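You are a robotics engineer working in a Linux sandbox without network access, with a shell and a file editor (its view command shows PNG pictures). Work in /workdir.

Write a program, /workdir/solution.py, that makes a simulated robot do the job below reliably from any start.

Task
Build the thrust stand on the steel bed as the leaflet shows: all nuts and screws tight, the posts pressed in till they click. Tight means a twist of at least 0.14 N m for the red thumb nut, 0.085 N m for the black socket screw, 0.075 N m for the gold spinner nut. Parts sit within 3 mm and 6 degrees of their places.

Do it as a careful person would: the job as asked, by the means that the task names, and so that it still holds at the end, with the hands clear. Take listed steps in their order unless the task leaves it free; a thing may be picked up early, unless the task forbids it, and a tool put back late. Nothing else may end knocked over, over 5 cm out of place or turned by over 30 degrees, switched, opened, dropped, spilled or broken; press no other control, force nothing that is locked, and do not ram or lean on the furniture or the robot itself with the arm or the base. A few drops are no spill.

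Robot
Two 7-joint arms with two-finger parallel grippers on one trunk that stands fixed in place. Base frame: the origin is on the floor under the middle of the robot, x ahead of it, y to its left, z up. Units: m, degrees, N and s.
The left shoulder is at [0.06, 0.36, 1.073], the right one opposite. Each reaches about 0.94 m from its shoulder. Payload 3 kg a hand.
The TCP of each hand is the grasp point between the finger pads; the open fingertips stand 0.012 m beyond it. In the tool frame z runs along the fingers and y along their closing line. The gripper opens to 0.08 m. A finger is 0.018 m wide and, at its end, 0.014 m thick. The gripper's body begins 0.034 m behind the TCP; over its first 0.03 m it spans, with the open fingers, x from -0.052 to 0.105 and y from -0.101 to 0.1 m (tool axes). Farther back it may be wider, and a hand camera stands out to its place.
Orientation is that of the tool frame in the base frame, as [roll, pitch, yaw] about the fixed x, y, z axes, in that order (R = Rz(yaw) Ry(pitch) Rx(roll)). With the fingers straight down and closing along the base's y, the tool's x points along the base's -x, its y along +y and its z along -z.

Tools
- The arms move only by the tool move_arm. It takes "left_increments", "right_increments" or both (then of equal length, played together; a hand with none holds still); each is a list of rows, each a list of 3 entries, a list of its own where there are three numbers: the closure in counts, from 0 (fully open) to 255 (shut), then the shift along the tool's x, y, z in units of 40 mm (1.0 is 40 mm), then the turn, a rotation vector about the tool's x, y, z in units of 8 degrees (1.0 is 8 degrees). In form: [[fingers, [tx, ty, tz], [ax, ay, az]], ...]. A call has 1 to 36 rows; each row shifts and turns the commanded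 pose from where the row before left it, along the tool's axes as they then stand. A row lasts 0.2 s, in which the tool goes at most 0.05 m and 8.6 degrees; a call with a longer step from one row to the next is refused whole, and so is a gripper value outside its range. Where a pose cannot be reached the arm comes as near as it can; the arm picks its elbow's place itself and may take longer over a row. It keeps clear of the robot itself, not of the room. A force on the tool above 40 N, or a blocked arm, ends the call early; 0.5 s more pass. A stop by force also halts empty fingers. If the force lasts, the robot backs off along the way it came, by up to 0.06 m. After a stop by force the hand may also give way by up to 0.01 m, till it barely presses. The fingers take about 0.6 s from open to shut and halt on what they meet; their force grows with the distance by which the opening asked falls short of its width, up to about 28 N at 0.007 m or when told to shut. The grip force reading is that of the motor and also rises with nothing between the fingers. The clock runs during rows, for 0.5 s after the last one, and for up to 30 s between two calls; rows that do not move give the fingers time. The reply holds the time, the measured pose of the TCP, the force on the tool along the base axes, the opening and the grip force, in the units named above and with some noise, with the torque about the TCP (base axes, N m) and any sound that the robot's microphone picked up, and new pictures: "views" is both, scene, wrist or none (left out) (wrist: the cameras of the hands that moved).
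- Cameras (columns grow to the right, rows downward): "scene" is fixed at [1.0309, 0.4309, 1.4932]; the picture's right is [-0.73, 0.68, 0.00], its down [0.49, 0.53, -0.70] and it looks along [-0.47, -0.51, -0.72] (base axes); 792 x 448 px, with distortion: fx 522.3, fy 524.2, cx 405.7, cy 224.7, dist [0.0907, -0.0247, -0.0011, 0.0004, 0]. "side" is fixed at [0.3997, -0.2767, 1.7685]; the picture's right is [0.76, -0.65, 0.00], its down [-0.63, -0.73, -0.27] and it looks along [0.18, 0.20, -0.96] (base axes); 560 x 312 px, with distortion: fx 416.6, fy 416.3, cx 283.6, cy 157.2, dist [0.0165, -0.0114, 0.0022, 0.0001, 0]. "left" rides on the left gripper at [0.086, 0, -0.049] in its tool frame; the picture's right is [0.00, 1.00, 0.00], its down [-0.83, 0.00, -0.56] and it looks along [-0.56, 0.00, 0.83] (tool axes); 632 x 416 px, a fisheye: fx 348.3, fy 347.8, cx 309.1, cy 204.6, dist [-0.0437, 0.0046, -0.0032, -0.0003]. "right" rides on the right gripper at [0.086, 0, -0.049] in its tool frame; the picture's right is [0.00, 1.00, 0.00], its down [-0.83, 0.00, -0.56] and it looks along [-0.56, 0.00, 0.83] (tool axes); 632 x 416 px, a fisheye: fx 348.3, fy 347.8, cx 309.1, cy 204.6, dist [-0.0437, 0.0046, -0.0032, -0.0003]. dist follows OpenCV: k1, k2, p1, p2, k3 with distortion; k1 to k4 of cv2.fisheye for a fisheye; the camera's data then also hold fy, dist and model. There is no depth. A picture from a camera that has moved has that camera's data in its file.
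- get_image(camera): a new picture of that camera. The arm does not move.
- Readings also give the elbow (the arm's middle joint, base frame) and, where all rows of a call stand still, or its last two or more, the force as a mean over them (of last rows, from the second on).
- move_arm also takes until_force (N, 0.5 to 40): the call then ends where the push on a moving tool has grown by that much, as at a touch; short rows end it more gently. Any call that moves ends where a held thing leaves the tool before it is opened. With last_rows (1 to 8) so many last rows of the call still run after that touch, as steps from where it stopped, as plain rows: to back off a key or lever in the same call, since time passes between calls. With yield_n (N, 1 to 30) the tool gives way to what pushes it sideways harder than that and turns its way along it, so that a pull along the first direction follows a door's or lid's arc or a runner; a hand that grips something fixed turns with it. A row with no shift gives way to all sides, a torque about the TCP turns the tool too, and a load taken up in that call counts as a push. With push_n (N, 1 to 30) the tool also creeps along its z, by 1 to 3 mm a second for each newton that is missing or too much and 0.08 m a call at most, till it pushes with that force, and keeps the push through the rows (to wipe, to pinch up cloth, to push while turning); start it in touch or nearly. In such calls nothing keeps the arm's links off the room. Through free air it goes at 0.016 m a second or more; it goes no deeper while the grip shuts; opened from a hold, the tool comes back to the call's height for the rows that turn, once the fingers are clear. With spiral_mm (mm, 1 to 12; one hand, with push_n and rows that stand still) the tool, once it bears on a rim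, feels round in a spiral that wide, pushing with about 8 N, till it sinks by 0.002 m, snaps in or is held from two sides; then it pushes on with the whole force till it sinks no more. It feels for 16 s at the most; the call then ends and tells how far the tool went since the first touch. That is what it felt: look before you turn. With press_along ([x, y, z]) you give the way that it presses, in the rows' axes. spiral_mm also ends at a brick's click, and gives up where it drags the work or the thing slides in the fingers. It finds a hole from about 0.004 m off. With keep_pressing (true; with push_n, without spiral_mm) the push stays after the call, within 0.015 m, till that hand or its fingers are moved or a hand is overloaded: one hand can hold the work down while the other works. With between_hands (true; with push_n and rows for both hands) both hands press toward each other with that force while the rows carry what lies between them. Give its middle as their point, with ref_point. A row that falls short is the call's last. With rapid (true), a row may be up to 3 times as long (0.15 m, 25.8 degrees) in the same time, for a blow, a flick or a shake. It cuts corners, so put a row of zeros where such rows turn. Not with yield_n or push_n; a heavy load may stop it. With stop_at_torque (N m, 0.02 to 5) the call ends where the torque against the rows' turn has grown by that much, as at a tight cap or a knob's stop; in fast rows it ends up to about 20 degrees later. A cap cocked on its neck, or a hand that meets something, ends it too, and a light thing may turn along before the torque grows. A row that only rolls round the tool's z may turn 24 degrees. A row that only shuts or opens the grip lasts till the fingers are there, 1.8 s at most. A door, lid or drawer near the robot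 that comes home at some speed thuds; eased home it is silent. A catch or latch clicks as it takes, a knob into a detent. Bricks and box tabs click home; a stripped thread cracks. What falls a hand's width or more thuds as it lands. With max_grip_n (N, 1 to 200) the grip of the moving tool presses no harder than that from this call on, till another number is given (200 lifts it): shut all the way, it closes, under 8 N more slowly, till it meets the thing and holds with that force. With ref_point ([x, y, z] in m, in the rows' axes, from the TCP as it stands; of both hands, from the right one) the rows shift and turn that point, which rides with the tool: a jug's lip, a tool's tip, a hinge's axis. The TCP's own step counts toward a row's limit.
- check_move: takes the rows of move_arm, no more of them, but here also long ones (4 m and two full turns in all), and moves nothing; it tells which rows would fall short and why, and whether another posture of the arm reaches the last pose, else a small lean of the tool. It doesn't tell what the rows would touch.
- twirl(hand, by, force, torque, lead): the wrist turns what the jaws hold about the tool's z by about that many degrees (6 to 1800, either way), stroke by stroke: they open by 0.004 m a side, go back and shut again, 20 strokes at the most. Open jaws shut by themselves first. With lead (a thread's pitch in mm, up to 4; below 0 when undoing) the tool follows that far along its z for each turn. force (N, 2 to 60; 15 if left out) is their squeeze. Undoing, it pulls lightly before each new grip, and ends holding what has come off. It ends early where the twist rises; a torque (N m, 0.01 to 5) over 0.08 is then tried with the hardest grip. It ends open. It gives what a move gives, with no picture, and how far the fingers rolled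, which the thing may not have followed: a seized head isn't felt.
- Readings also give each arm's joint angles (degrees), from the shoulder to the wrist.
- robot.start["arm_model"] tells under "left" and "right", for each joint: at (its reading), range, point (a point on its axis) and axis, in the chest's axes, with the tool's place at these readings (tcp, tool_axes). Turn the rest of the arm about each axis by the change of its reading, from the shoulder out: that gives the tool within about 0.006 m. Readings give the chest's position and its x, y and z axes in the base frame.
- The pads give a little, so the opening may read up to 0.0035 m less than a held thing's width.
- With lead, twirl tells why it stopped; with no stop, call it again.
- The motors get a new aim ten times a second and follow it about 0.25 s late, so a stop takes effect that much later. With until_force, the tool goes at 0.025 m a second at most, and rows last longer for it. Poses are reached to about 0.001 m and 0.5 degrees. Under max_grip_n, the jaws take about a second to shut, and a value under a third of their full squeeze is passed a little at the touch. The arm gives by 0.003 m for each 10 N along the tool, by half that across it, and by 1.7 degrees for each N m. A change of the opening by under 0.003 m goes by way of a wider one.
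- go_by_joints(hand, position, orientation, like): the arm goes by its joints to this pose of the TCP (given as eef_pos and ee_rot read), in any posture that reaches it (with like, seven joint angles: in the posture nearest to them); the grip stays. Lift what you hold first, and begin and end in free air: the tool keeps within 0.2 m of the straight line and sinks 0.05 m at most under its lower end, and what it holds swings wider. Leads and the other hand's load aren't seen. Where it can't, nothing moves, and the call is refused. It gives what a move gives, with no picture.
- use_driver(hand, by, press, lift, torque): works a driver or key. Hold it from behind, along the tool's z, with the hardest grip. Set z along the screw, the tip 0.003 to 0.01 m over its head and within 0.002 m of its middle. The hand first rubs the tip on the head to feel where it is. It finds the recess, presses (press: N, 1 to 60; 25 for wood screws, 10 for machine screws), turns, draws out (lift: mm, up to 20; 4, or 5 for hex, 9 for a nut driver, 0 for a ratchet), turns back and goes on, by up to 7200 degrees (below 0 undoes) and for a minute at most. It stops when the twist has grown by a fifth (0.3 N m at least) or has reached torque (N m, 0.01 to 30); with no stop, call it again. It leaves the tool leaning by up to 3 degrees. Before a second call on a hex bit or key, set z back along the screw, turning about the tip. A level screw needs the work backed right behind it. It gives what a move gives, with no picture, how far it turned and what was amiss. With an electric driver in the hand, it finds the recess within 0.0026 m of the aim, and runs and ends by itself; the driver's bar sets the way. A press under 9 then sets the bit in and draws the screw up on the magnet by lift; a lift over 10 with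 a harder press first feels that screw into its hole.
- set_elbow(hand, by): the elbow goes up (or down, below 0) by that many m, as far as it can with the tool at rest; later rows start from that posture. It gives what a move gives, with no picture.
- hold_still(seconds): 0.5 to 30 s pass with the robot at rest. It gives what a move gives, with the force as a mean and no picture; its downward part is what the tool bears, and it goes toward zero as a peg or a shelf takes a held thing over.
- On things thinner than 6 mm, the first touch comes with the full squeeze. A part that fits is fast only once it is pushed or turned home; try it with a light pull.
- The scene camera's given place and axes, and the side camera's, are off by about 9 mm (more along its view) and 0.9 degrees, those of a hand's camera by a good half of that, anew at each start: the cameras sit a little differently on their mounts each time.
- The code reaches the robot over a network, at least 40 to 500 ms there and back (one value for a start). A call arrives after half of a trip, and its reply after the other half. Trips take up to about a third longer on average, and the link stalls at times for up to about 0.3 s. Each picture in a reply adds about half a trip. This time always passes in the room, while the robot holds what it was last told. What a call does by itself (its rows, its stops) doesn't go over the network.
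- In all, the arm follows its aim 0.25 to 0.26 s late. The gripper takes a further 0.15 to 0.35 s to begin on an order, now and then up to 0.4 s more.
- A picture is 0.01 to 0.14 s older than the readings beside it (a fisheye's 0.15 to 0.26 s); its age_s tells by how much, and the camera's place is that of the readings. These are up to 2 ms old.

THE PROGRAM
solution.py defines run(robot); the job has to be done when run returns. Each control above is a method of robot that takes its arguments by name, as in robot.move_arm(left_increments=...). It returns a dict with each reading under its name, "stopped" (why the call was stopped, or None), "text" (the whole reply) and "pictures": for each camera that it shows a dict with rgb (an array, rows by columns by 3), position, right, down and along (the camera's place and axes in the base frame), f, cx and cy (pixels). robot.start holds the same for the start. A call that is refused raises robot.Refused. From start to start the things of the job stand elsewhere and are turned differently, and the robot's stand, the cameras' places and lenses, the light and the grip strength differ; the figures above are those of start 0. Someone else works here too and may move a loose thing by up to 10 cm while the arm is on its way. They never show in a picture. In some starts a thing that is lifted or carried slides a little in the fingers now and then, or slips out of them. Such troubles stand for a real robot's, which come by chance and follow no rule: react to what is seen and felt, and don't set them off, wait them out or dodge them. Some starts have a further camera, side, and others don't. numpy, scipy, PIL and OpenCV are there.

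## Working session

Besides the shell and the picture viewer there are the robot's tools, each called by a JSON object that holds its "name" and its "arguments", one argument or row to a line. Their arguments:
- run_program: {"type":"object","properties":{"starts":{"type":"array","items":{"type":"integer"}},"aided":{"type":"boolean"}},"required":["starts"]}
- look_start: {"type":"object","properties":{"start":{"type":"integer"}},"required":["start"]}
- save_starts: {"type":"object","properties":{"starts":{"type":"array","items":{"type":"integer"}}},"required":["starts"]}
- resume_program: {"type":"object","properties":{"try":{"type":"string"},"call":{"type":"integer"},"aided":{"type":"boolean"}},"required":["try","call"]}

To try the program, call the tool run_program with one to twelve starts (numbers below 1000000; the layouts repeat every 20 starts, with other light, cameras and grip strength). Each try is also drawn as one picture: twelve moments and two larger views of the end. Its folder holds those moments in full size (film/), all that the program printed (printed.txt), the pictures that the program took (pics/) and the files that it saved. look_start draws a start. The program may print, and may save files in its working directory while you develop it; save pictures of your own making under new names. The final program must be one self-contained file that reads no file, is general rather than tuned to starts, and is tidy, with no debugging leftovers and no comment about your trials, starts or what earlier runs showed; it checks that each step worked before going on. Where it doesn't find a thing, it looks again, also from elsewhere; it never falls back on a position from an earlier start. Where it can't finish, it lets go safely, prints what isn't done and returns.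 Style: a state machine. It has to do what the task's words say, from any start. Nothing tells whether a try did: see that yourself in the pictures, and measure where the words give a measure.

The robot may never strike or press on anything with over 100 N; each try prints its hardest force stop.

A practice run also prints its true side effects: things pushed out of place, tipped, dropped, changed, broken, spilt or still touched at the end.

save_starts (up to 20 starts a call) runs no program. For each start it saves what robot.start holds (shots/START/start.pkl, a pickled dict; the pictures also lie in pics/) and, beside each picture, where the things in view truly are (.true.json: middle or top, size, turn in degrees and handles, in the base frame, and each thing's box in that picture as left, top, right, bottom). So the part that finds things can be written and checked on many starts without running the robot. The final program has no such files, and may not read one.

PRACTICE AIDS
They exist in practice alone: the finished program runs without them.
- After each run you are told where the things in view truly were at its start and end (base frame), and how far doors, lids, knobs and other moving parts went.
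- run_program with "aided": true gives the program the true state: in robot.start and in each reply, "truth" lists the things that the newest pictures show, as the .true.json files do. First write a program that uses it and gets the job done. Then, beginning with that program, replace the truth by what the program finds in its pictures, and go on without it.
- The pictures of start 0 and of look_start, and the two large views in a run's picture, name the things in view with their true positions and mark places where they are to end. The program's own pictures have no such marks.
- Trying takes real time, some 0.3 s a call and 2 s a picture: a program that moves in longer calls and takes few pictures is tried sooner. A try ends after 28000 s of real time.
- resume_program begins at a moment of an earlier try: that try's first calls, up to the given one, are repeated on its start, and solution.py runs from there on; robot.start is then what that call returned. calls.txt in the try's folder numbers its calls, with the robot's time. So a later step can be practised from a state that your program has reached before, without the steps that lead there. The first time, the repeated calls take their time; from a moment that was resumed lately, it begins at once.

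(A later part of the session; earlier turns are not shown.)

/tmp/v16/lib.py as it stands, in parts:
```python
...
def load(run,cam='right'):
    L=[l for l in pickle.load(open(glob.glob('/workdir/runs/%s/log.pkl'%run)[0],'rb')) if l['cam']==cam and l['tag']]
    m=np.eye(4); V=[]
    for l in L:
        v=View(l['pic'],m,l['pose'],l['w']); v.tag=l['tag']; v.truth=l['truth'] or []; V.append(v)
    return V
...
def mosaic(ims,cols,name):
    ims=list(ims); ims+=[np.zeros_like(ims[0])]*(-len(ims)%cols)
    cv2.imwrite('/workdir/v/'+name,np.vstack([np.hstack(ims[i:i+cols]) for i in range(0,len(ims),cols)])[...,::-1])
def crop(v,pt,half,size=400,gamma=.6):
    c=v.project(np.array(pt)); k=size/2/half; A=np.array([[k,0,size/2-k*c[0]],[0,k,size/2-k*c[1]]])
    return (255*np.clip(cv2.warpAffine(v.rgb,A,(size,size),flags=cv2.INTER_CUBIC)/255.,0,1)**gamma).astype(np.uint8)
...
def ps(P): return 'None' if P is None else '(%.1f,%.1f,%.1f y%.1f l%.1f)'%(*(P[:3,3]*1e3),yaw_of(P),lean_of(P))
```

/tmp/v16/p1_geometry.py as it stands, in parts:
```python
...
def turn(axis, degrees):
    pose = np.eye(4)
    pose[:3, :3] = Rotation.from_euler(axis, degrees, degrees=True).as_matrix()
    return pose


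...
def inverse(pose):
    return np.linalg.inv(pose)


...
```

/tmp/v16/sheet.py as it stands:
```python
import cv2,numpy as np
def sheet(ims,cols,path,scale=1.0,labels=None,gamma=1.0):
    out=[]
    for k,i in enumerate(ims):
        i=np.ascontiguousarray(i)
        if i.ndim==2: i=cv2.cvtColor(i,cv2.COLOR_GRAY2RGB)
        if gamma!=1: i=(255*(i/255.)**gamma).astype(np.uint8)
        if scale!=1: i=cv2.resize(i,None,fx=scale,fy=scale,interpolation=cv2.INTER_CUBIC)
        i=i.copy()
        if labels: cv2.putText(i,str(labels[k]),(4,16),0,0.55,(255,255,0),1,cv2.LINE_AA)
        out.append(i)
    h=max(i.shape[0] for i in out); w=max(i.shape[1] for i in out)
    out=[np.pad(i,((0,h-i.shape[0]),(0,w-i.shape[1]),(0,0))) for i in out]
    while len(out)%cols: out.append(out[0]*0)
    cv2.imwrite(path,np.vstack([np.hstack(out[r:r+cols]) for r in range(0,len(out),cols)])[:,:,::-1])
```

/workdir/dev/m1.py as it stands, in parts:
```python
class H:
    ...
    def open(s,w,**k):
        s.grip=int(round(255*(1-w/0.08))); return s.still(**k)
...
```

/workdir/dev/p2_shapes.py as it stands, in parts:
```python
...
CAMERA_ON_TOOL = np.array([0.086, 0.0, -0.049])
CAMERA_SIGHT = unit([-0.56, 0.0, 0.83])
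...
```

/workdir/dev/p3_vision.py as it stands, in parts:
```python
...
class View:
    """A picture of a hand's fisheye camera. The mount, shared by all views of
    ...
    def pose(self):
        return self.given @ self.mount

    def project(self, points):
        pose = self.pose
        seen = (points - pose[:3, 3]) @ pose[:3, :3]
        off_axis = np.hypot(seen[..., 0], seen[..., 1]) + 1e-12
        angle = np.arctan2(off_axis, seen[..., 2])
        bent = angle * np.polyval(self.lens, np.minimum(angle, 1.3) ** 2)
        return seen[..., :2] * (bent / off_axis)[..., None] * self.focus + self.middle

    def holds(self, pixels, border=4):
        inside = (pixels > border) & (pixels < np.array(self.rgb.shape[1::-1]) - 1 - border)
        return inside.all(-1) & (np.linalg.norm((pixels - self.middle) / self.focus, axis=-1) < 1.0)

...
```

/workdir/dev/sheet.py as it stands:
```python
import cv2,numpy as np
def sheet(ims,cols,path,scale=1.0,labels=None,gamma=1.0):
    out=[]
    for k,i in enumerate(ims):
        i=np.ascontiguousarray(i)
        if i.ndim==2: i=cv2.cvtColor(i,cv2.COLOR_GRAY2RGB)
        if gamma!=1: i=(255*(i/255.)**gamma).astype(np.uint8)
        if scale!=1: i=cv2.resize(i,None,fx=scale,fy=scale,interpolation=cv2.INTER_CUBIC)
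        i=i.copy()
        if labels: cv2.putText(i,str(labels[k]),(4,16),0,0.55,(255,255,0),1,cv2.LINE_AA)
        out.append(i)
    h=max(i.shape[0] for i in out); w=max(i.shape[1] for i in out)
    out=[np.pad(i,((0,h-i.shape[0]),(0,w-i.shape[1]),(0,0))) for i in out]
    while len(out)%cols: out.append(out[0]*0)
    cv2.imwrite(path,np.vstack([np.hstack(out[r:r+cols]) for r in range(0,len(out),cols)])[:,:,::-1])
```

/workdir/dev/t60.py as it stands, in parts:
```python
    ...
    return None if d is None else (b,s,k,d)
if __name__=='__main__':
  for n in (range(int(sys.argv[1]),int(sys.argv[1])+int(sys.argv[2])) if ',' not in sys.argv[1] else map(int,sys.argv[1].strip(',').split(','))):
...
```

View /workdir/runs/021_start210/film.png

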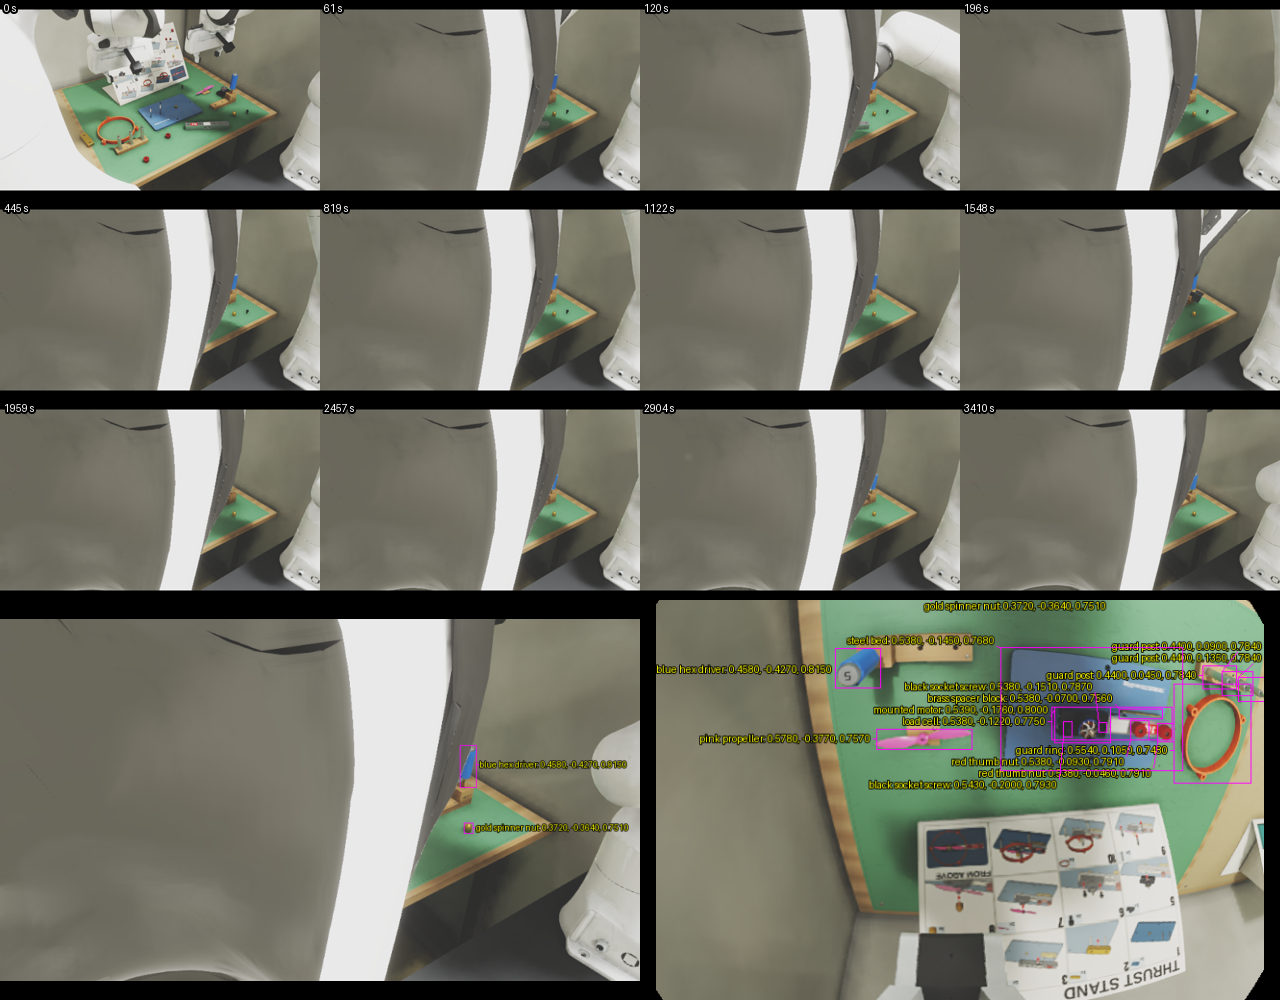

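```bash
cd /workdir/dev; cat > pl.py <<'EOF'
# plain-run pictures
from lib import *
import json,sys
def plain(run):
    V=[]
    for f in sorted(glob.glob('/workdir/runs/%s/pics/*_right.png'%run)):
        d=json.load(open(f[:-3]+'json')); d['rgb']=cv2.imread(f)[...,::-1]
        v=View(d,np.eye(4),np.eye(4),0.08); v.n=int(os.path.basename(f).split('_')[0]); V.append(v)
        cam=np.eye(4); cam[:3,:3]=np.array([[0,1,0],[-CAMERA_SIGHT[2],0,CAMERA_SIGHT[0]],CAMERA_SIGHT]).T; cam[:3,3]=CAMERA_ON_TOOL
        v.tool=v.given@inverse(cam)
    return V
def label(im,t):
    im=im.copy(); cv2.putText(im,str(t),(3,14),0,.45,(255,255,0),1,cv2.LINE_AA); return im
if __name__=='__main__':
    run=sys.argv[1]; V=plain(run)
    if len(sys.argv)==2:
        for v in V: print(v.n,ps(v.tool@turn('y',180)),end='; ')
    else:
        pt=np.array(eval(sys.argv[2]))/1e3; half=float(sys.argv[3])/1e3; a,b=map(int,sys.argv[4:6]); far=float(sys.argv[6]) if len(sys.argv)>6 else 0.3
        S=[v for v in V if a<=v.n<=b and v.holds(v.project(pt[None]))[0] and np.linalg.norm(v.pose[:3,3]-pt)<far][:24]
        mosaic([label(crop(v,pt,half*348/np.linalg.norm(v.pose[:3,3]-pt),size=260,gamma=.5),v.n) for v in S],6 if len(S)>12 else 4,'a.png'); print([v.n for v in S])
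EOF
grep -v move_arm ../runs/021_start210/calls.txt | tr '\n' ';'; echo; python3 pl.py 021_start210 | cut -c1-5200
```

```text
33 106.9 s go_by_joints;59 161.1 s go_by_joints;114 323.2 s twirl;125 402.3 s twirl;136 444.7 s twirl;172 570.0 s twirl;183 648.5 s twirl;194 689.7 s twirl;270 899.5 s go_by_joints;388 1248.5 s use_driver;417 1331.0 s go_by_joints;465 1569.7 s go_by_joints;513 1791.4 s use_driver;515 1847.4 s use_driver;519 1876.1 s use_driver;534 1958.5 s use_driver;600 2269.4 s go_by_joints;608 2318.7 s go_by_joints;618 2364.5 s go_by_joints;674 2693.5 s go_by_joints;727 2935.2 s go_by_joints;735 2972.4 s go_by_joints;745 3010.0 s go_by_joints;802 3281.1 s go_by_joints;
0 (459.5,-255.7,1009.3 y-0.0 l0.2); 4 (570.0,-250.2,1080.2 y-0.2 l14.7); 7 (446.9,-367.1,957.3 y0.0 l24.5); 9 (448.2,-147.1,955.7 y-0.1 l24.9); 12 (445.1,94.0,954.8 y-0.0 l24.7); 15 (590.7,92.6,950.7 y0.1 l9.7); 17 (591.7,-146.5,951.0 y0.1 l9.7); 20 (591.5,-365.9,950.6 y0.1 l9.7); 23 (531.6,-151.2,866.7 y-74.9 l0.4); 27 (537.9,-210.9,817.7 y-89.8 l24.5); 30 (502.5,-176.9,864.1 y-0.2 l5.4); 32 (574.8,-176.2,864.9 y-0.1 l29.8); 37 (538.5,-142.4,817.8 y89.8 l24.9); 39 (537.4,-201.6,865.1 y90.0 l0.3); 42 (525.8,-173.6,851.4 y169.9 l14.7); 48 (555.6,219.6,827.1 y-171.9 l0.3); 55 (554.7,219.7,800.4 y-171.9 l0.3); 58 (539.6,-70.1,847.4 y90.4 l0.2); 74 (538.2,-69.4,825.0 y89.9 l0.6); 79 (371.6,-211.5,822.7 y61.7 l9.9); 90 (373.2,-211.4,799.4 y61.6 l9.8); 93 (536.6,-123.7,846.0 y90.2 l9.8); 108 (538.9,-121.7,837.0 y89.7 l9.8); 110 (407.4,-47.7,822.9 y90.2 l0.1); 121 (408.0,-47.6,798.9 y89.9 l0.2); 124 (538.7,-93.3,845.4 y60.2 l0.3); 135 (538.2,-90.9,863.5 y59.9 l0.1); 145 (538.6,-92.3,853.1 y-110.8 l0.2); 157 (537.9,-94.8,849.2 y-110.9 l0.7); 169 (537.4,-93.3,849.0 y16.8 l0.1); 171 (352.3,79.9,823.7 y37.3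 l0.4); 182 (350.4,77.8,797.9 y37.6 l0.2); 184 (536.4,-47.8,845.3 y7.6 l0.4); 196 (536.2,-47.3,864.0 y7.6 l0.5); 208 (537.7,-45.5,853.5 y-105.9 l0.8); 220 (537.8,-47.1,849.9 y-100.2 l0.5); 232 (538.1,-46.7,849.5 y-32.5 l0.3); 234 (551.4,-183.7,855.2 y-32.6 l9.7); 236 (538.4,-172.5,856.2 y57.2 l0.3); 239 (519.4,-445.9,838.8 y-56.2 l4.7); 250 (522.0,-445.6,814.5 y-56.6 l5.0); 252 (537.0,-175.3,849.1 y-59.9 l4.6); 265 (538.7,-176.6,865.6 y-59.9 l4.7); 267 (666.0,-301.1,830.3 y-15.2 l0.5); 272 (654.5,-321.1,809.3 y-115.3 l10.0); 274 (641.3,-329.6,878.5 y49.9 l0.3); 277 (674.8,-307.7,845.2 y154.7 l0.4); 279 (693.6,-316.4,943.6 y154.7 l9.6); 281 (635.5,-361.1,933.4 y65.0 l0.3); 285 (641.3,-248.6,806.1 y-70.0 l9.6); 287 (610.5,-255.5,874.9 y49.7 l0.6); 289 (646.1,-230.4,841.5 y170.0 l0.1); 303 (649.5,-297.8,805.2 y-44.9 l9.7); 305 (625.4,-315.5,873.3 y75.1 l0.3); 307 (646.1,-279.9,840.1 y-165.2 l0.2); 311 (665.7,-273.1,942.7 y-165.1 l9.9); 315 (615.9,-219.5,934.7 y-75.1 l0.3); 318 (645.1,-268.3,804.1 y-45.1 l9.8); 320 (620.5,-286.9,873.8 y74.9 l0.2); 322 (642.3,-249.3,839.2 y-165.0 l0.3); 333 (632.0,-253.5,799.5 y-7.5 l0.6); 345 (366.6,-73.2,805.5 y-79.9 l9.8); 348 (330.7,-67.8,874.3 y24.8 l0.2); 350 (371.8,-59.7,841.5 y145.1 l0.2); 352 (375.3,-45.3,825.9 y-149.9 l5.1); 359 (375.2,-45.5,799.2 y-149.1 l5.3); 364 (539.6,-206.8,851.2 y-111.1 l75.5); 367 (540.6,-207.1,865.8 y-104.1 l68.4); 381 (538.9,-207.3,881.8 y-104.1 l68.4); 383 (348.7,-419.3,832.8 y-30.0 l10.1); 390 (346.7,-417.9,806.2 y-30.1 l9.6); 394 (540.4,-147.4,847.2 y-82.8 l9.9); 409 (538.5,-146.7,865.9 y-82.6 l9.9); 411 (456.7,-428.2,930.9 y-90.1 l0.5); 418 (457.4,-427.1,905.8 y-88.7 l0.3); 421 (539.4,-152.1,951.1 y-59.8 l0.4); 440 (457.4,-429.8,936.5 y-90.1 l0.1); 453 (457.4,-428.3,922.0 y-90.1 l0.4); 455 (529.3,-118.8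,942.9 y-75.0 l9.8); 457 (421.8,-121.0,901.4 y-15.0 l20.2); 460 (536.9,-173.0,850.7 y-95.2 l9.8); 462 (506.9,-166.4,920.5 y25.0 l0.3); 466 (548.4,-159.0,887.8 y145.1 l0.2); 468 (523.3,-218.3,853.1 y-94.9 l9.6); 470 (494.8,-212.6,922.4 y25.0 l0.2); 472 (536.2,-205.1,889.7 y145.0 l0.3); 475 (557.6,-245.3,819.8 y-94.6 l9.5); 477 (527.0,-239.6,889.5 y25.1 l0.2); 479 (568.2,-231.7,855.6 y145.1 l0.3); 481 (449.1,-366.3,956.2 y0.5 l24.7); 483 (448.1,-147.1,957.5 y0.3 l24.7); 485 (409.6,93.1,955.3 y0.3 l14.8); 487 (589.6,92.1,950.9 y0.1 l9.9); 489 (591.0,-144.8,951.2 y0.1 l9.9); 491 (592.7,-365.9,952.3 y0.1 l9.9); 494 (536.8,-173.6,852.9 y-94.9 l10.0); 496 (507.2,-166.5,921.9 y25.0 l0.3); 498 (547.8,-158.4,889.5 y145.2 l0.3); 500 (524.4,-186.7,863.4 y-94.9 l9.7); 502 (495.0,-180.4,931.5 y25.0 l0.2); 504 (508.5,-152.6,897.3 y145.4 l19.9); 507 (290.9,-153.3,814.2 y-109.9 l20.0); 510 (297.7,-159.8,885.1 y25.3 l19.9); 512 (310.6,-180.9,843.9 y145.1 l10.2); 517 (637.6,-221.5,902.0 y144.9 l20.2); 519 (456.6,-268.7,878.1 y55.0 l30.2); 521 (536.7,-173.4,851.4 y-95.1 l9.8); 523 (507.3,-166.3,921.1 y25.0 l0.3); 525 (547.3,-158.3,888.1 y145.0 l0.3); 530 (468.5,-284.8,806.0 y-94.9 l9.9); 533 (457.9,-297.1,874.9 y69.9 l0.1); 535 (475.7,-274.8,840.8 y115.0 l0.3); 538 (544.8,-166.0,818.5 y-155.1 l10.2); 540 (593.3,-224.4,864.8 y130.0 l20.1); 542 (570.8,-174.6,846.9 y160.1 l10.1); 544 (458.4,-425.6,931.4 y149.7 l0.7); 550 (459.0,-427.9,905.9 y152.0 l0.4); 553 (534.6,-150.8,950.9 y-179.8 l0.3); 576 (539.1,-200.2,950.7 y-44.9 l0.4); 593 (459.8,-427.8,936.6 y149.8 l0.2); 608 (456.5,-425.4,919.6 y149.6 l0.3); 610 (555.0,-229.2,942.5 y119.8 l9.7); 612 (505.8,-255.0,934.5 y59.7 l0.4); 615 (595.2,-299.7,800.5 y-95.0 l19.7); 617 (566.9,-283.0,872.9 y25.0 l0.2); 619 (608.2,-274.7,841.1 y145.1 l0.5); 623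 (530.3,-290.7,808.9 y-94.9 l9.5); 625 (501.6,-284.8,877.0 y25.3 l0.3); 627 (542.1,-276.9,846.0 y145.3 l0.4); 631 (488.2,-291.3,811.0 y-94.7 l9.8); 633 (459.4,-284.4,880.8 y25.1 l0.2); 635 (500.2,-277.0,847.6 y145.1 l0.8); 637 (449.4,-365.2,958.3 y0.3 l25.3); 639 (448.4,-142.4,956.7 y0.4 l25.0); 641 (409.5,95.1,955.4 y0.2 l15.4); 644 (591.0,94.9,951.0 y0.3 l10.2); 646 (590.8,-142.8,951.3 y0.2 l10.2); 648 (594.0,-363.3,952.7 y0.2 l10.2); 650 (548.3,-220.1,855.4 y-94.5 l9.5); 652 (
```

```bash
cd /workdir/dev; python3 pl.py 021_start210 "(539,-198,795)" 30 352 545 0.22
```

```text
[364, 367, 381, 394, 409, 460, 462, 466, 468, 472, 475, 477, 479, 494, 496, 498, 500, 504, 521, 523, 525, 530, 535, 538]
```

View /workdir/v/a.png

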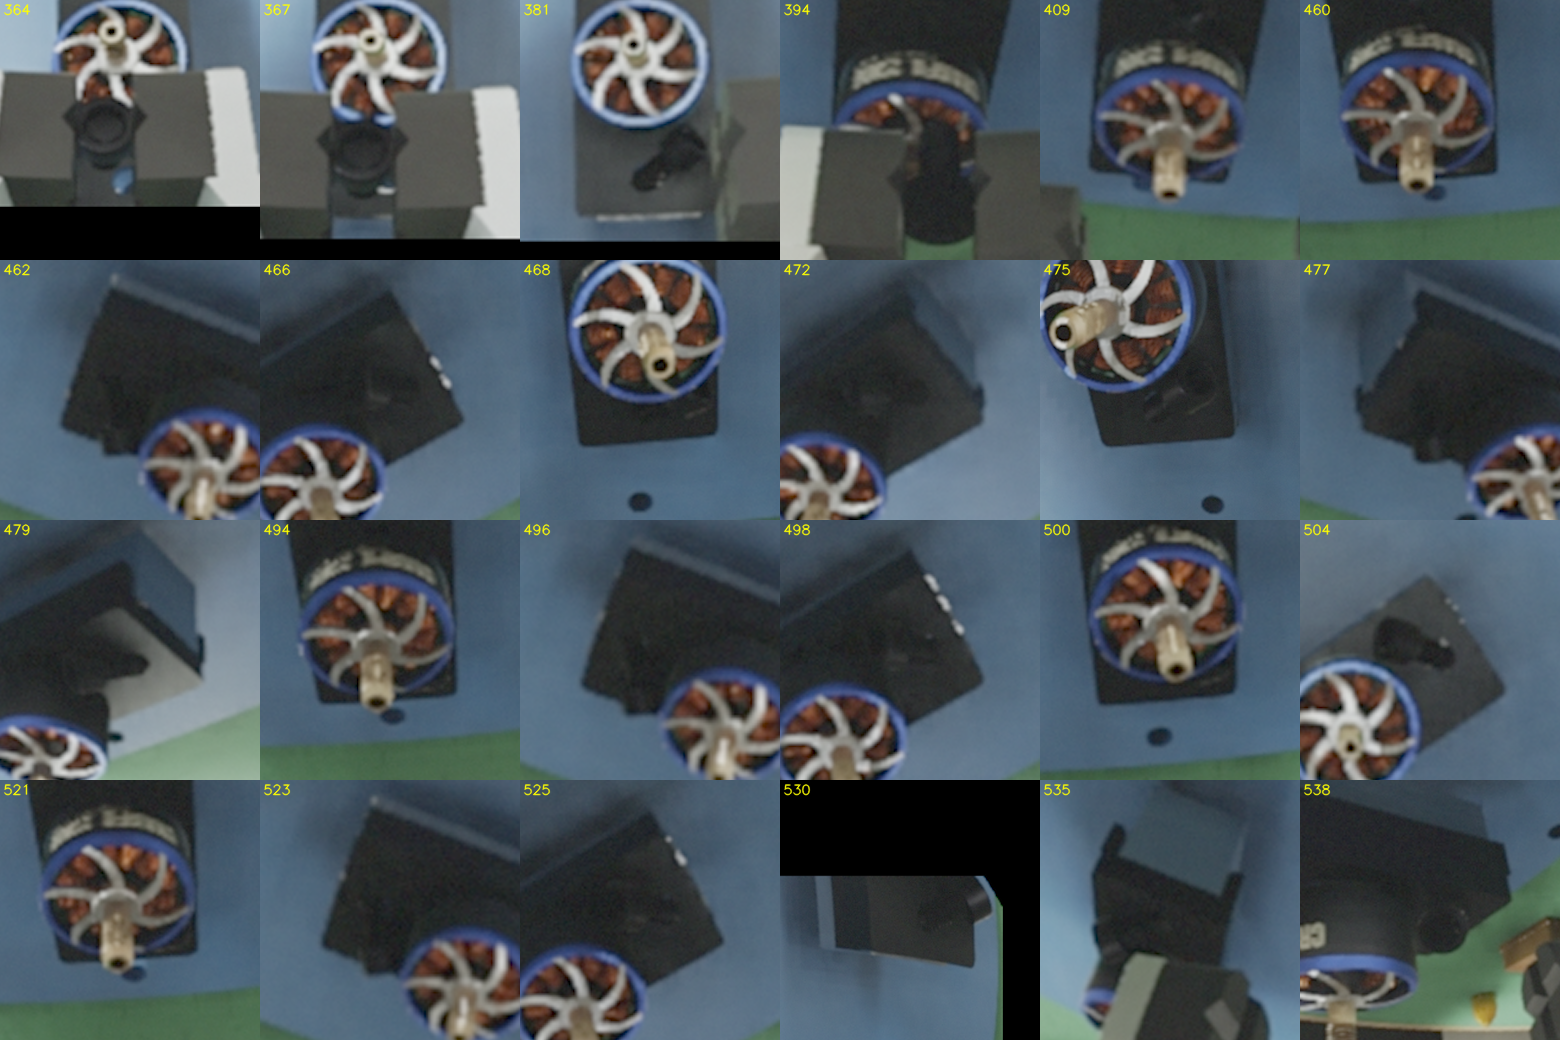

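```bash
cd /workdir/dev; grep -v move_arm ../runs/021_start213/calls.txt | tr '\n' ';'; echo; python3 pl.py 021_start213 | tr ';' '\n' | awk '$1>225' | tr '\n' ';' | sed 's/\.[0-9]//g' | cut -c1-4200; python3 pl.py 021_start213 "(586,-198,795)" 32 255 720 0.2
```

```text
46 138.5 s go_by_joints;144 444.1 s twirl;155 523.6 s twirl;166 565.5 s twirl;201 689.8 s twirl;212 769.4 s twirl;223 811.1 s twirl;399 1260.5 s go_by_joints;466 1521.2 s go_by_joints;473 1538.6 s go_by_joints;492 1660.9 s go_by_joints;509 1709.7 s go_by_joints;526 1766.1 s go_by_joints;547 1808.9 s go_by_joints;608 2036.0 s go_by_joints;648 2210.8 s go_by_joints;659 2260.5 s go_by_joints;700 2444.8 s go_by_joints;711 2507.7 s go_by_joints;
 227 (585,-47,863 y7 l0); 239 (585,-46,852 y-105 l0); 251 (585,-47,851 y-100 l0); 263 (586,-47,848 y-37 l0); 265 (597,-182,854 y-37 l9); 267 (587,-171,855 y51 l0); 269 (451,-257,826 y-23 l4); 278 (450,-257,799 y-23 l4); 280 (586,-175,834 y-89 l4); 293 (586,-176,850 y-89 l4); 296 (565,-424,831 y-37 l4); 307 (565,-423,806 y-29 l4); 311 (533,-403,941 y-29 l9); 313 (538,-444,941 y45 l9); 316 (560,-437,808 y-55 l9); 319 (539,-430,881 y49 l9); 322 (575,-417,840 y-175 l10); 325 (507,-428,928 y150 l0); 335 (509,-429,904 y152 l0); 338 (498,-334,902 y149 l4); 355 (500,-334,918 y150 l4); 364 (553,-419,797 y-179 l0); 376 (421,118,809 y-55 l9); 379 (387,109,879 y50 l0); 381 (422,134,847 y170 l0); 388 (405,130,797 y9 l0); 398 (431,57,802 y-30 l9); 401 (404,34,870 y75 l0); 403 (425,71,838 y-165 l0); 405 (426,67,824 y180 l5); 415 (425,67,797 y179 l5); 419 (588,-205,850 y-67 l75); 422 (588,-206,858 y-66 l80); 433 (589,-206,874 y-67 l81); 435 (493,-501,833 y-63 l22); 441 (493,-499,808 y-63 l22); 447 (581,-143,848 y-51 l20); 460 (581,-145,865 y-52 l20); 462 (486,-333,928 y27 l7); 469 (485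,-335,902 y27 l7); 472 (578,-157,949 y30 l0); 476 (505,-399,941 y29 l9); 478 (580,-430,934 y134 l0); 481 (569,-246,952 y-44 l9); 483 (579,-325,922 y75 l0); 485 (655,-255,933 y-165 l0); 488 (562,-267,902 y-44 l9); 490 (556,-329,928 y75 l0); 492 (631,-259,938 y-165 l0); 495 (537,-283,925 y-45 l9); 497 (530,-345,952 y74 l0); 499 (577,-283,917 y-165 l0); 501 (495,-372,952 y-44 l24); 503 (493,-152,952 y-44 l24); 505 (495,88,952 y-44 l24); 507 (653,127,948 y-44 l9); 509 (651,-112,949 y-44 l9); 511 (652,-333,949 y-44 l9); 516 (361,-397,941 y-44 l9); 519 (386,-421,920 y74 l19); 523 (448,-424,923 y179 l0); 526 (609,-155,929 y-44 l9); 528 (602,-217,956 y75 l0); 530 (649,-155,921 y-165 l0); 534 (566,-385,942 y-179 l9); 537 (516,-321,934 y-74 l0); 539 (494,-373,955 y-44 l24); 543 (493,-154,954 y-44 l24); 545 (495,87,955 y-44 l24); 547 (654,126,949 y-44 l9); 549 (654,-113,949 y-44 l9); 551 (655,-333,950 y-44 l9); 554 (359,-396,939 y-44 l9); 557 (385,-420,920 y75 l19); 561 (448,-423,922 y179 l0); 563 (344,-418,824 y-7 l9); 574 (346,-418,798 y-7 l10); 578 (509,-425,931 y-150 l99); 593 (508,-426,915 y-150 l99); 596 (515,-430,936 y178 l10); 601 (496,-404,933 y-60 l0); 605 (508,-433,909 y-95 l9); 607 (454,-421,975 y-4 l0); 609 (516,-433,946 y145 l9); 611 (509,-428,944 y145 l19); 613 (482,-448,942 y40 l10); 617 (508,-435,908 y-94 l9); 619 (451,-423,974 y-5 l0); 621 (516,-434,945 y145 l9); 623 (505,-428,928 y128 l1); 630 (509,-436,905 y-69 l9); 632 (508,-428,980 y50 l19); 634 (539,-428,938 y-174 l0); 636 (505,-429,929 y54 l1); 638 (504,-433,928 y-65 l2); 645 (508,-432,909 y-60 l9); 647 (507,-424,983 y74 l19); 650 (539,-427,941 y179 l0); 653 (505,-429,930 y-110 l1); 657 (507,-436,908 y-95 l9); 659 (452,-424,975 y-5 l0); 663 (515,-434,945 y145 l9); 665 (508,-429,945 y145 l19); 667 (506,-430,945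 y55 l19); 670 (519,-327,910 y-95 l9); 673 (469,-362,936 y25 l0); 676 (545,-358,903 y145 l0); 680 (551,-282,920 y-94 l9); 682 (499,-317,947 y24 l0); 685 (576,-312,914 y145 l0); 687 (497,-365,954 y-0 l24); 689 (495,-144,956 y-0 l24); 691 (496,95,956 y-0 l24); 693 (641,95,952 y0 l9); 695 (639,-147,951 y0 l9); 697 (640,-364,950 y0 l9); 700 (493,-334,906 y-94 l9); 705 (443,-352,972 y24 l0); 707 (520,-347,940 y145 l0); 710 (838,-463,912 y-65 l0); 712 (743,-430,963 y-34 l10); 717 (782,-417,920 y-34 l20); 719 (795,-423,961 y-35 l10); 722 (505,-435,911 y-94 l9); 724 (451,-424,975 y-5 l0); 726 (515,-434,947 y145 l9); 728 (507,-429,946 y145 l19); 730 (480,-449,943 y40 l9); 734 (524,-331,916 y-94 l9); 736 (473,-366,943 y25 l0); 739 (550,-361,910 y145 l0); 741 (497,-365,955 y0 l25); 743 (495,-145,955 y0 l24); 745 (496,94,955 y0 l24); 747 (641,95,951 y0 l9); 749 (640,-143,949 y-0 l9); 751 (641,-364,951 y-0 l9); 754 (493,-334,907 y-95 l9); 758 (442,-352,972 y25 l0); 760 (520,-347,940 y144 l0); 764 (836,-463,913 y-64 l0); 766 (742,-430,964 y-35 l10); 770 (590,-221,949 y-95 l9); 772 (539,-281,921 y25 l0); 774 (641,-293,932 y145 l0);
[265, 267, 280, 293, 419, 422, 433, 447, 460, 488, 499, 680]
```

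View /workdir/v/a.png

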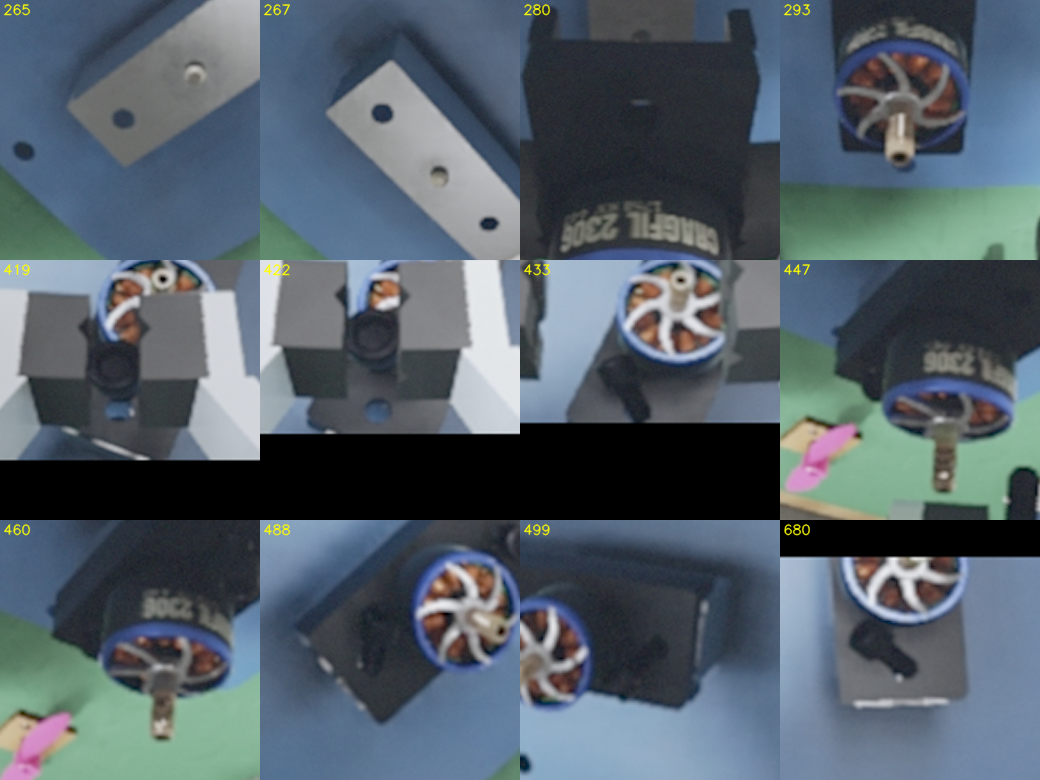

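```bash
cd /workdir/dev; cat > t83.py <<'EOF'
from pl import *
V=plain(sys.argv[1]); ns=list(map(int,sys.argv[2].split(',')))
mosaic([label((255*(cv2.resize(byn(V,n).rgb,(395,260),interpolation=cv2.INTER_AREA)/255).clip(0,1)**.7).astype(np.uint8),n) for n in ns],4,'a.png')
EOF
python3 t83.py 021_start213 462,469,472,476,478,516,563,574,578,593,596,601,605,609,623,670
```

```text
(no output)
```

View /workdir/v/a.png

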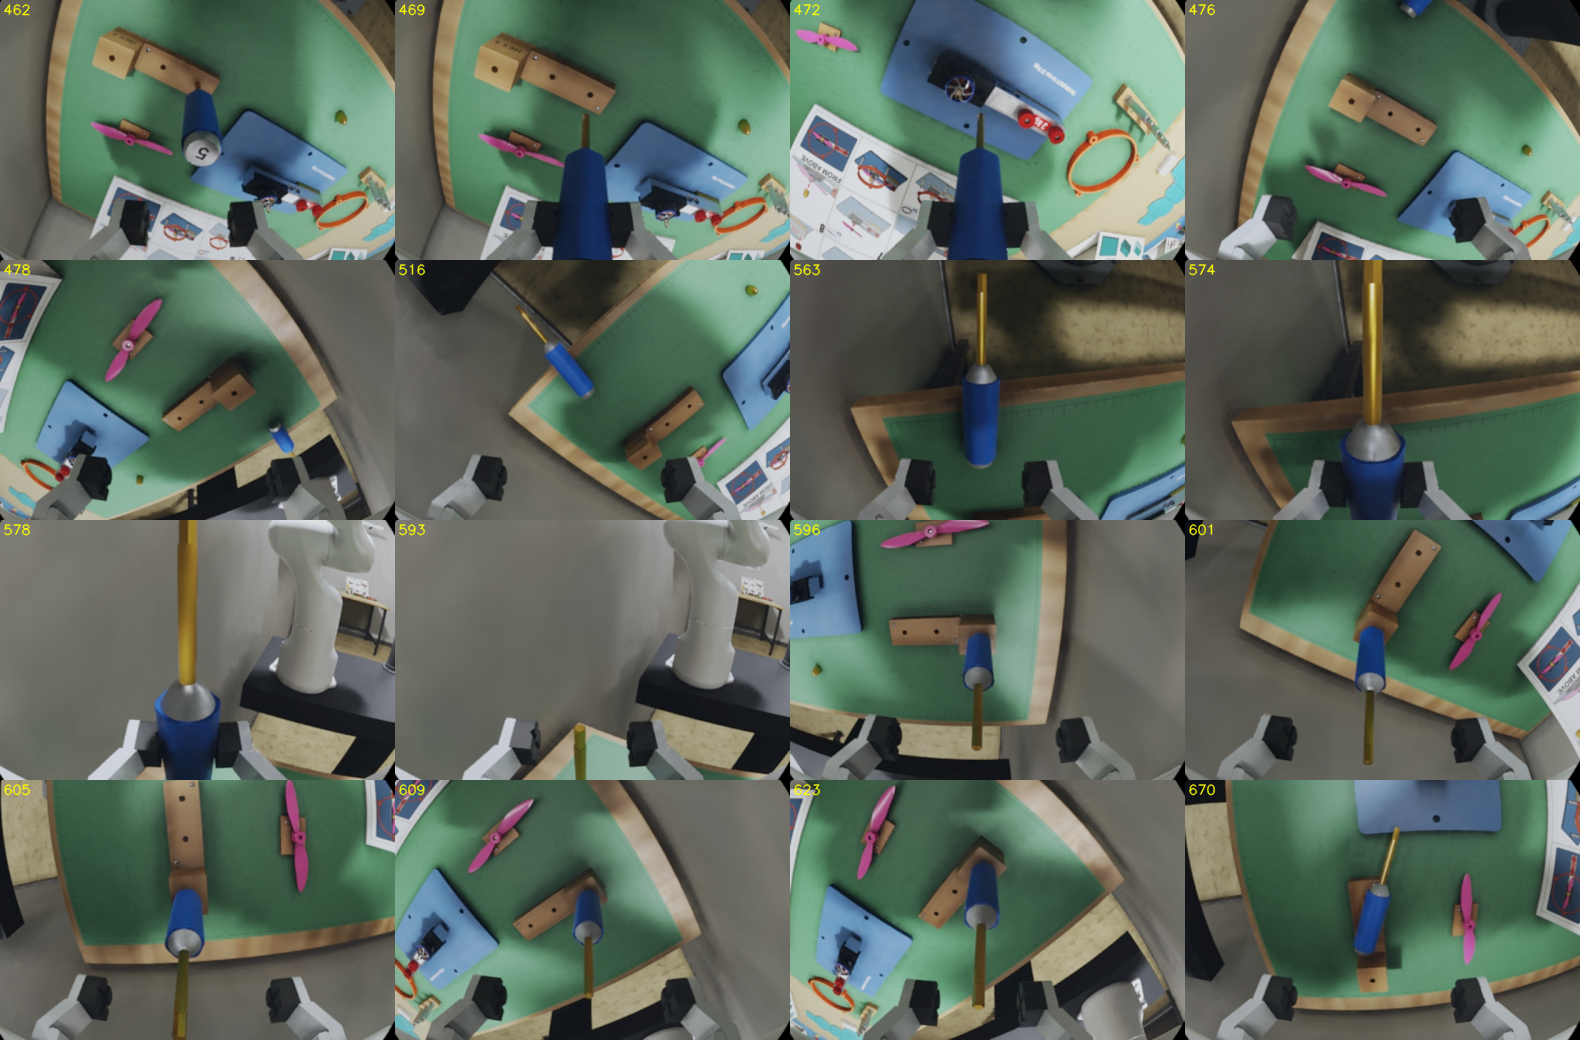

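```bash
cd /workdir/dev; for s in 200 209; do grep -v move_arm ../runs/021_start$s/calls.txt | tr '\n' ';' | sed 's/ s / /g; s/\.[0-9]//g; s/go_by_joints/J/g'; echo; done;  python3 pl.py 021_start200 | tr ';' '\n' | awk '$1>440 && $1<560' | tr '\n' ';' | sed 's/\.[0-9]//g' | cut -c1-1500; echo; python3 pl.py 021_start209 | tr ';' '\n' | awk '$1>440 && $1<580' | tr '\n' ';' | sed 's/\.[0-9]//g' | cut -c1-1500
```

```text
84 179 J;119 300 twirl;126 373 twirl;137 412 twirl;208 626 twirl;219 703 twirl;229 739 twirl;342 973 use_driver;359 1053 use_driver;365 1117 use_driver;371 1169 use_driver;373 1195 use_driver;387 1275 use_driver;393 1341 use_driver;395 1383 use_driver;448 1467 J;489 1757 J;546 2149 J;609 2579 J;680 2978 twirl;691 3060 twirl;
86 181 J;115 290 twirl;126 367 twirl;136 405 twirl;173 521 twirl;182 596 twirl;193 635 twirl;212 698 J;253 797 J;338 987 use_driver;344 1041 use_driver;346 1108 use_driver;351 1142 use_driver;366 1227 use_driver;369 1287 use_driver;375 1314 use_driver;427 1395 J;431 1419 J;487 1577 twirl;495 1590 twirl;500 1596 J;508 1671 twirl;519 1709 twirl;
 443 (658,-428,934 y-90 l0); 456 (658,-430,921 y-90 l1); 459 (777,-376,838 y-77 l0); 466 (778,-376,813 y-78 l0); 468 (736,-177,875 y90 l0); 484 (740,-176,885 y90 l0); 486 (737,-177,928 y90 l9); 489 (715,-175,926 y0 l0); 492 (644,-176,920 y0 l10); 496 (739,-319,878 y90 l30); 498 (784,-133,889 y-69 l9); 500 (747,-165,955 y49 l0); 502 (811,-131,921 y170 l0); 505 (773,-182,880 y-69 l10); 507 (736,-215,946 y50 l0); 509 (799,-180,913 y170 l0); 512 (741,-183,903 y-69 l9); 514 (705,-215,970 y50 l0); 516 (768,-180,935 y169 l0); 519 (645,-358,952 y45 l24); 521 (645,-139,952 y45 l24); 523 (612,86,951 y15 l14); 525 (756,13,920 y45 l10); 527 (781,-202,936 y45 l0); 529 (805,-397,948 y45 l9); 531 (740,-183,905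 y-69 l9); 533 (705,-215,971 y50 l0); 535 (768,-181,936 y170 l0); 541 (498,-129,834 y-69 l9); 543 (461,-160,900 y49 l0); 545 (525,-126,867 y170 l0); 547 (497,-163,834 y-69 l9); 549 (461,-196,900 y50 l0); 551 (525,-161,868 y170 l0); 555 (771,-180,943 y170 l10); 557 (718,-294,902 y80 l20); 559 (758,-124,889 y-70 l10);

 442 (627,-377,810 y-78 l0); 444 (586,-175,870 y89 l0); 460 (587,-176,882 y90 l0); 462 (587,-178,928 y90 l9); 465 (565,-174,925 y0 l0); 468 (464,-176,900 y0 l19); 472 (589,-320,878 y90 l30); 476 (590,-183,904 y-70 l9); 478 (553,-216,969 y50 l0); 480 (618,-180,936 y169 l0); 482 (587,-175,891 y98 l0); 492 (587,-174,867 y98 l0); 494 (588,-176,872 y90 l0); 507 (587,-175,883 y90 l0); 510 (565,-390,823 y67 l0); 517 (563,-387,798 y67 l0); 519 (588,-176,871 y90 l0); 535 (586,-175,895 y-120 l0); 543 (588,-176,886 y-75 l0); 557 (586,-174,883 y-121 l0); 568 (587,-175,884 y53 l0); 570 (489,44,865 y81 l0);
```

```bash
cd /workdir/dev; cat > t84.py <<'EOF'
from pl import *
ims=[]
for run,pt,ns in (('021_start200',(738,-175,812),(466,468,484,486,489,492,496,512,514,516)),('021_start209',(587,-175,812),(444,460,462,465,476,478,480,482,494,507))):
    V=plain(run); pt=np.array(pt)/1e3
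    for n in ns:
        v=byn(V,n); p=pt if n!=466 else np.array([.778,-.376,.81]); ims.append(label(crop(v,p,min(200,.075*348/np.linalg.norm(v.pose[:3,3]-p)),size=310,gamma=.7),n))
mosaic(ims,5,'a.png')
EOF
python3 t84.py
```

```text
(no output)
```

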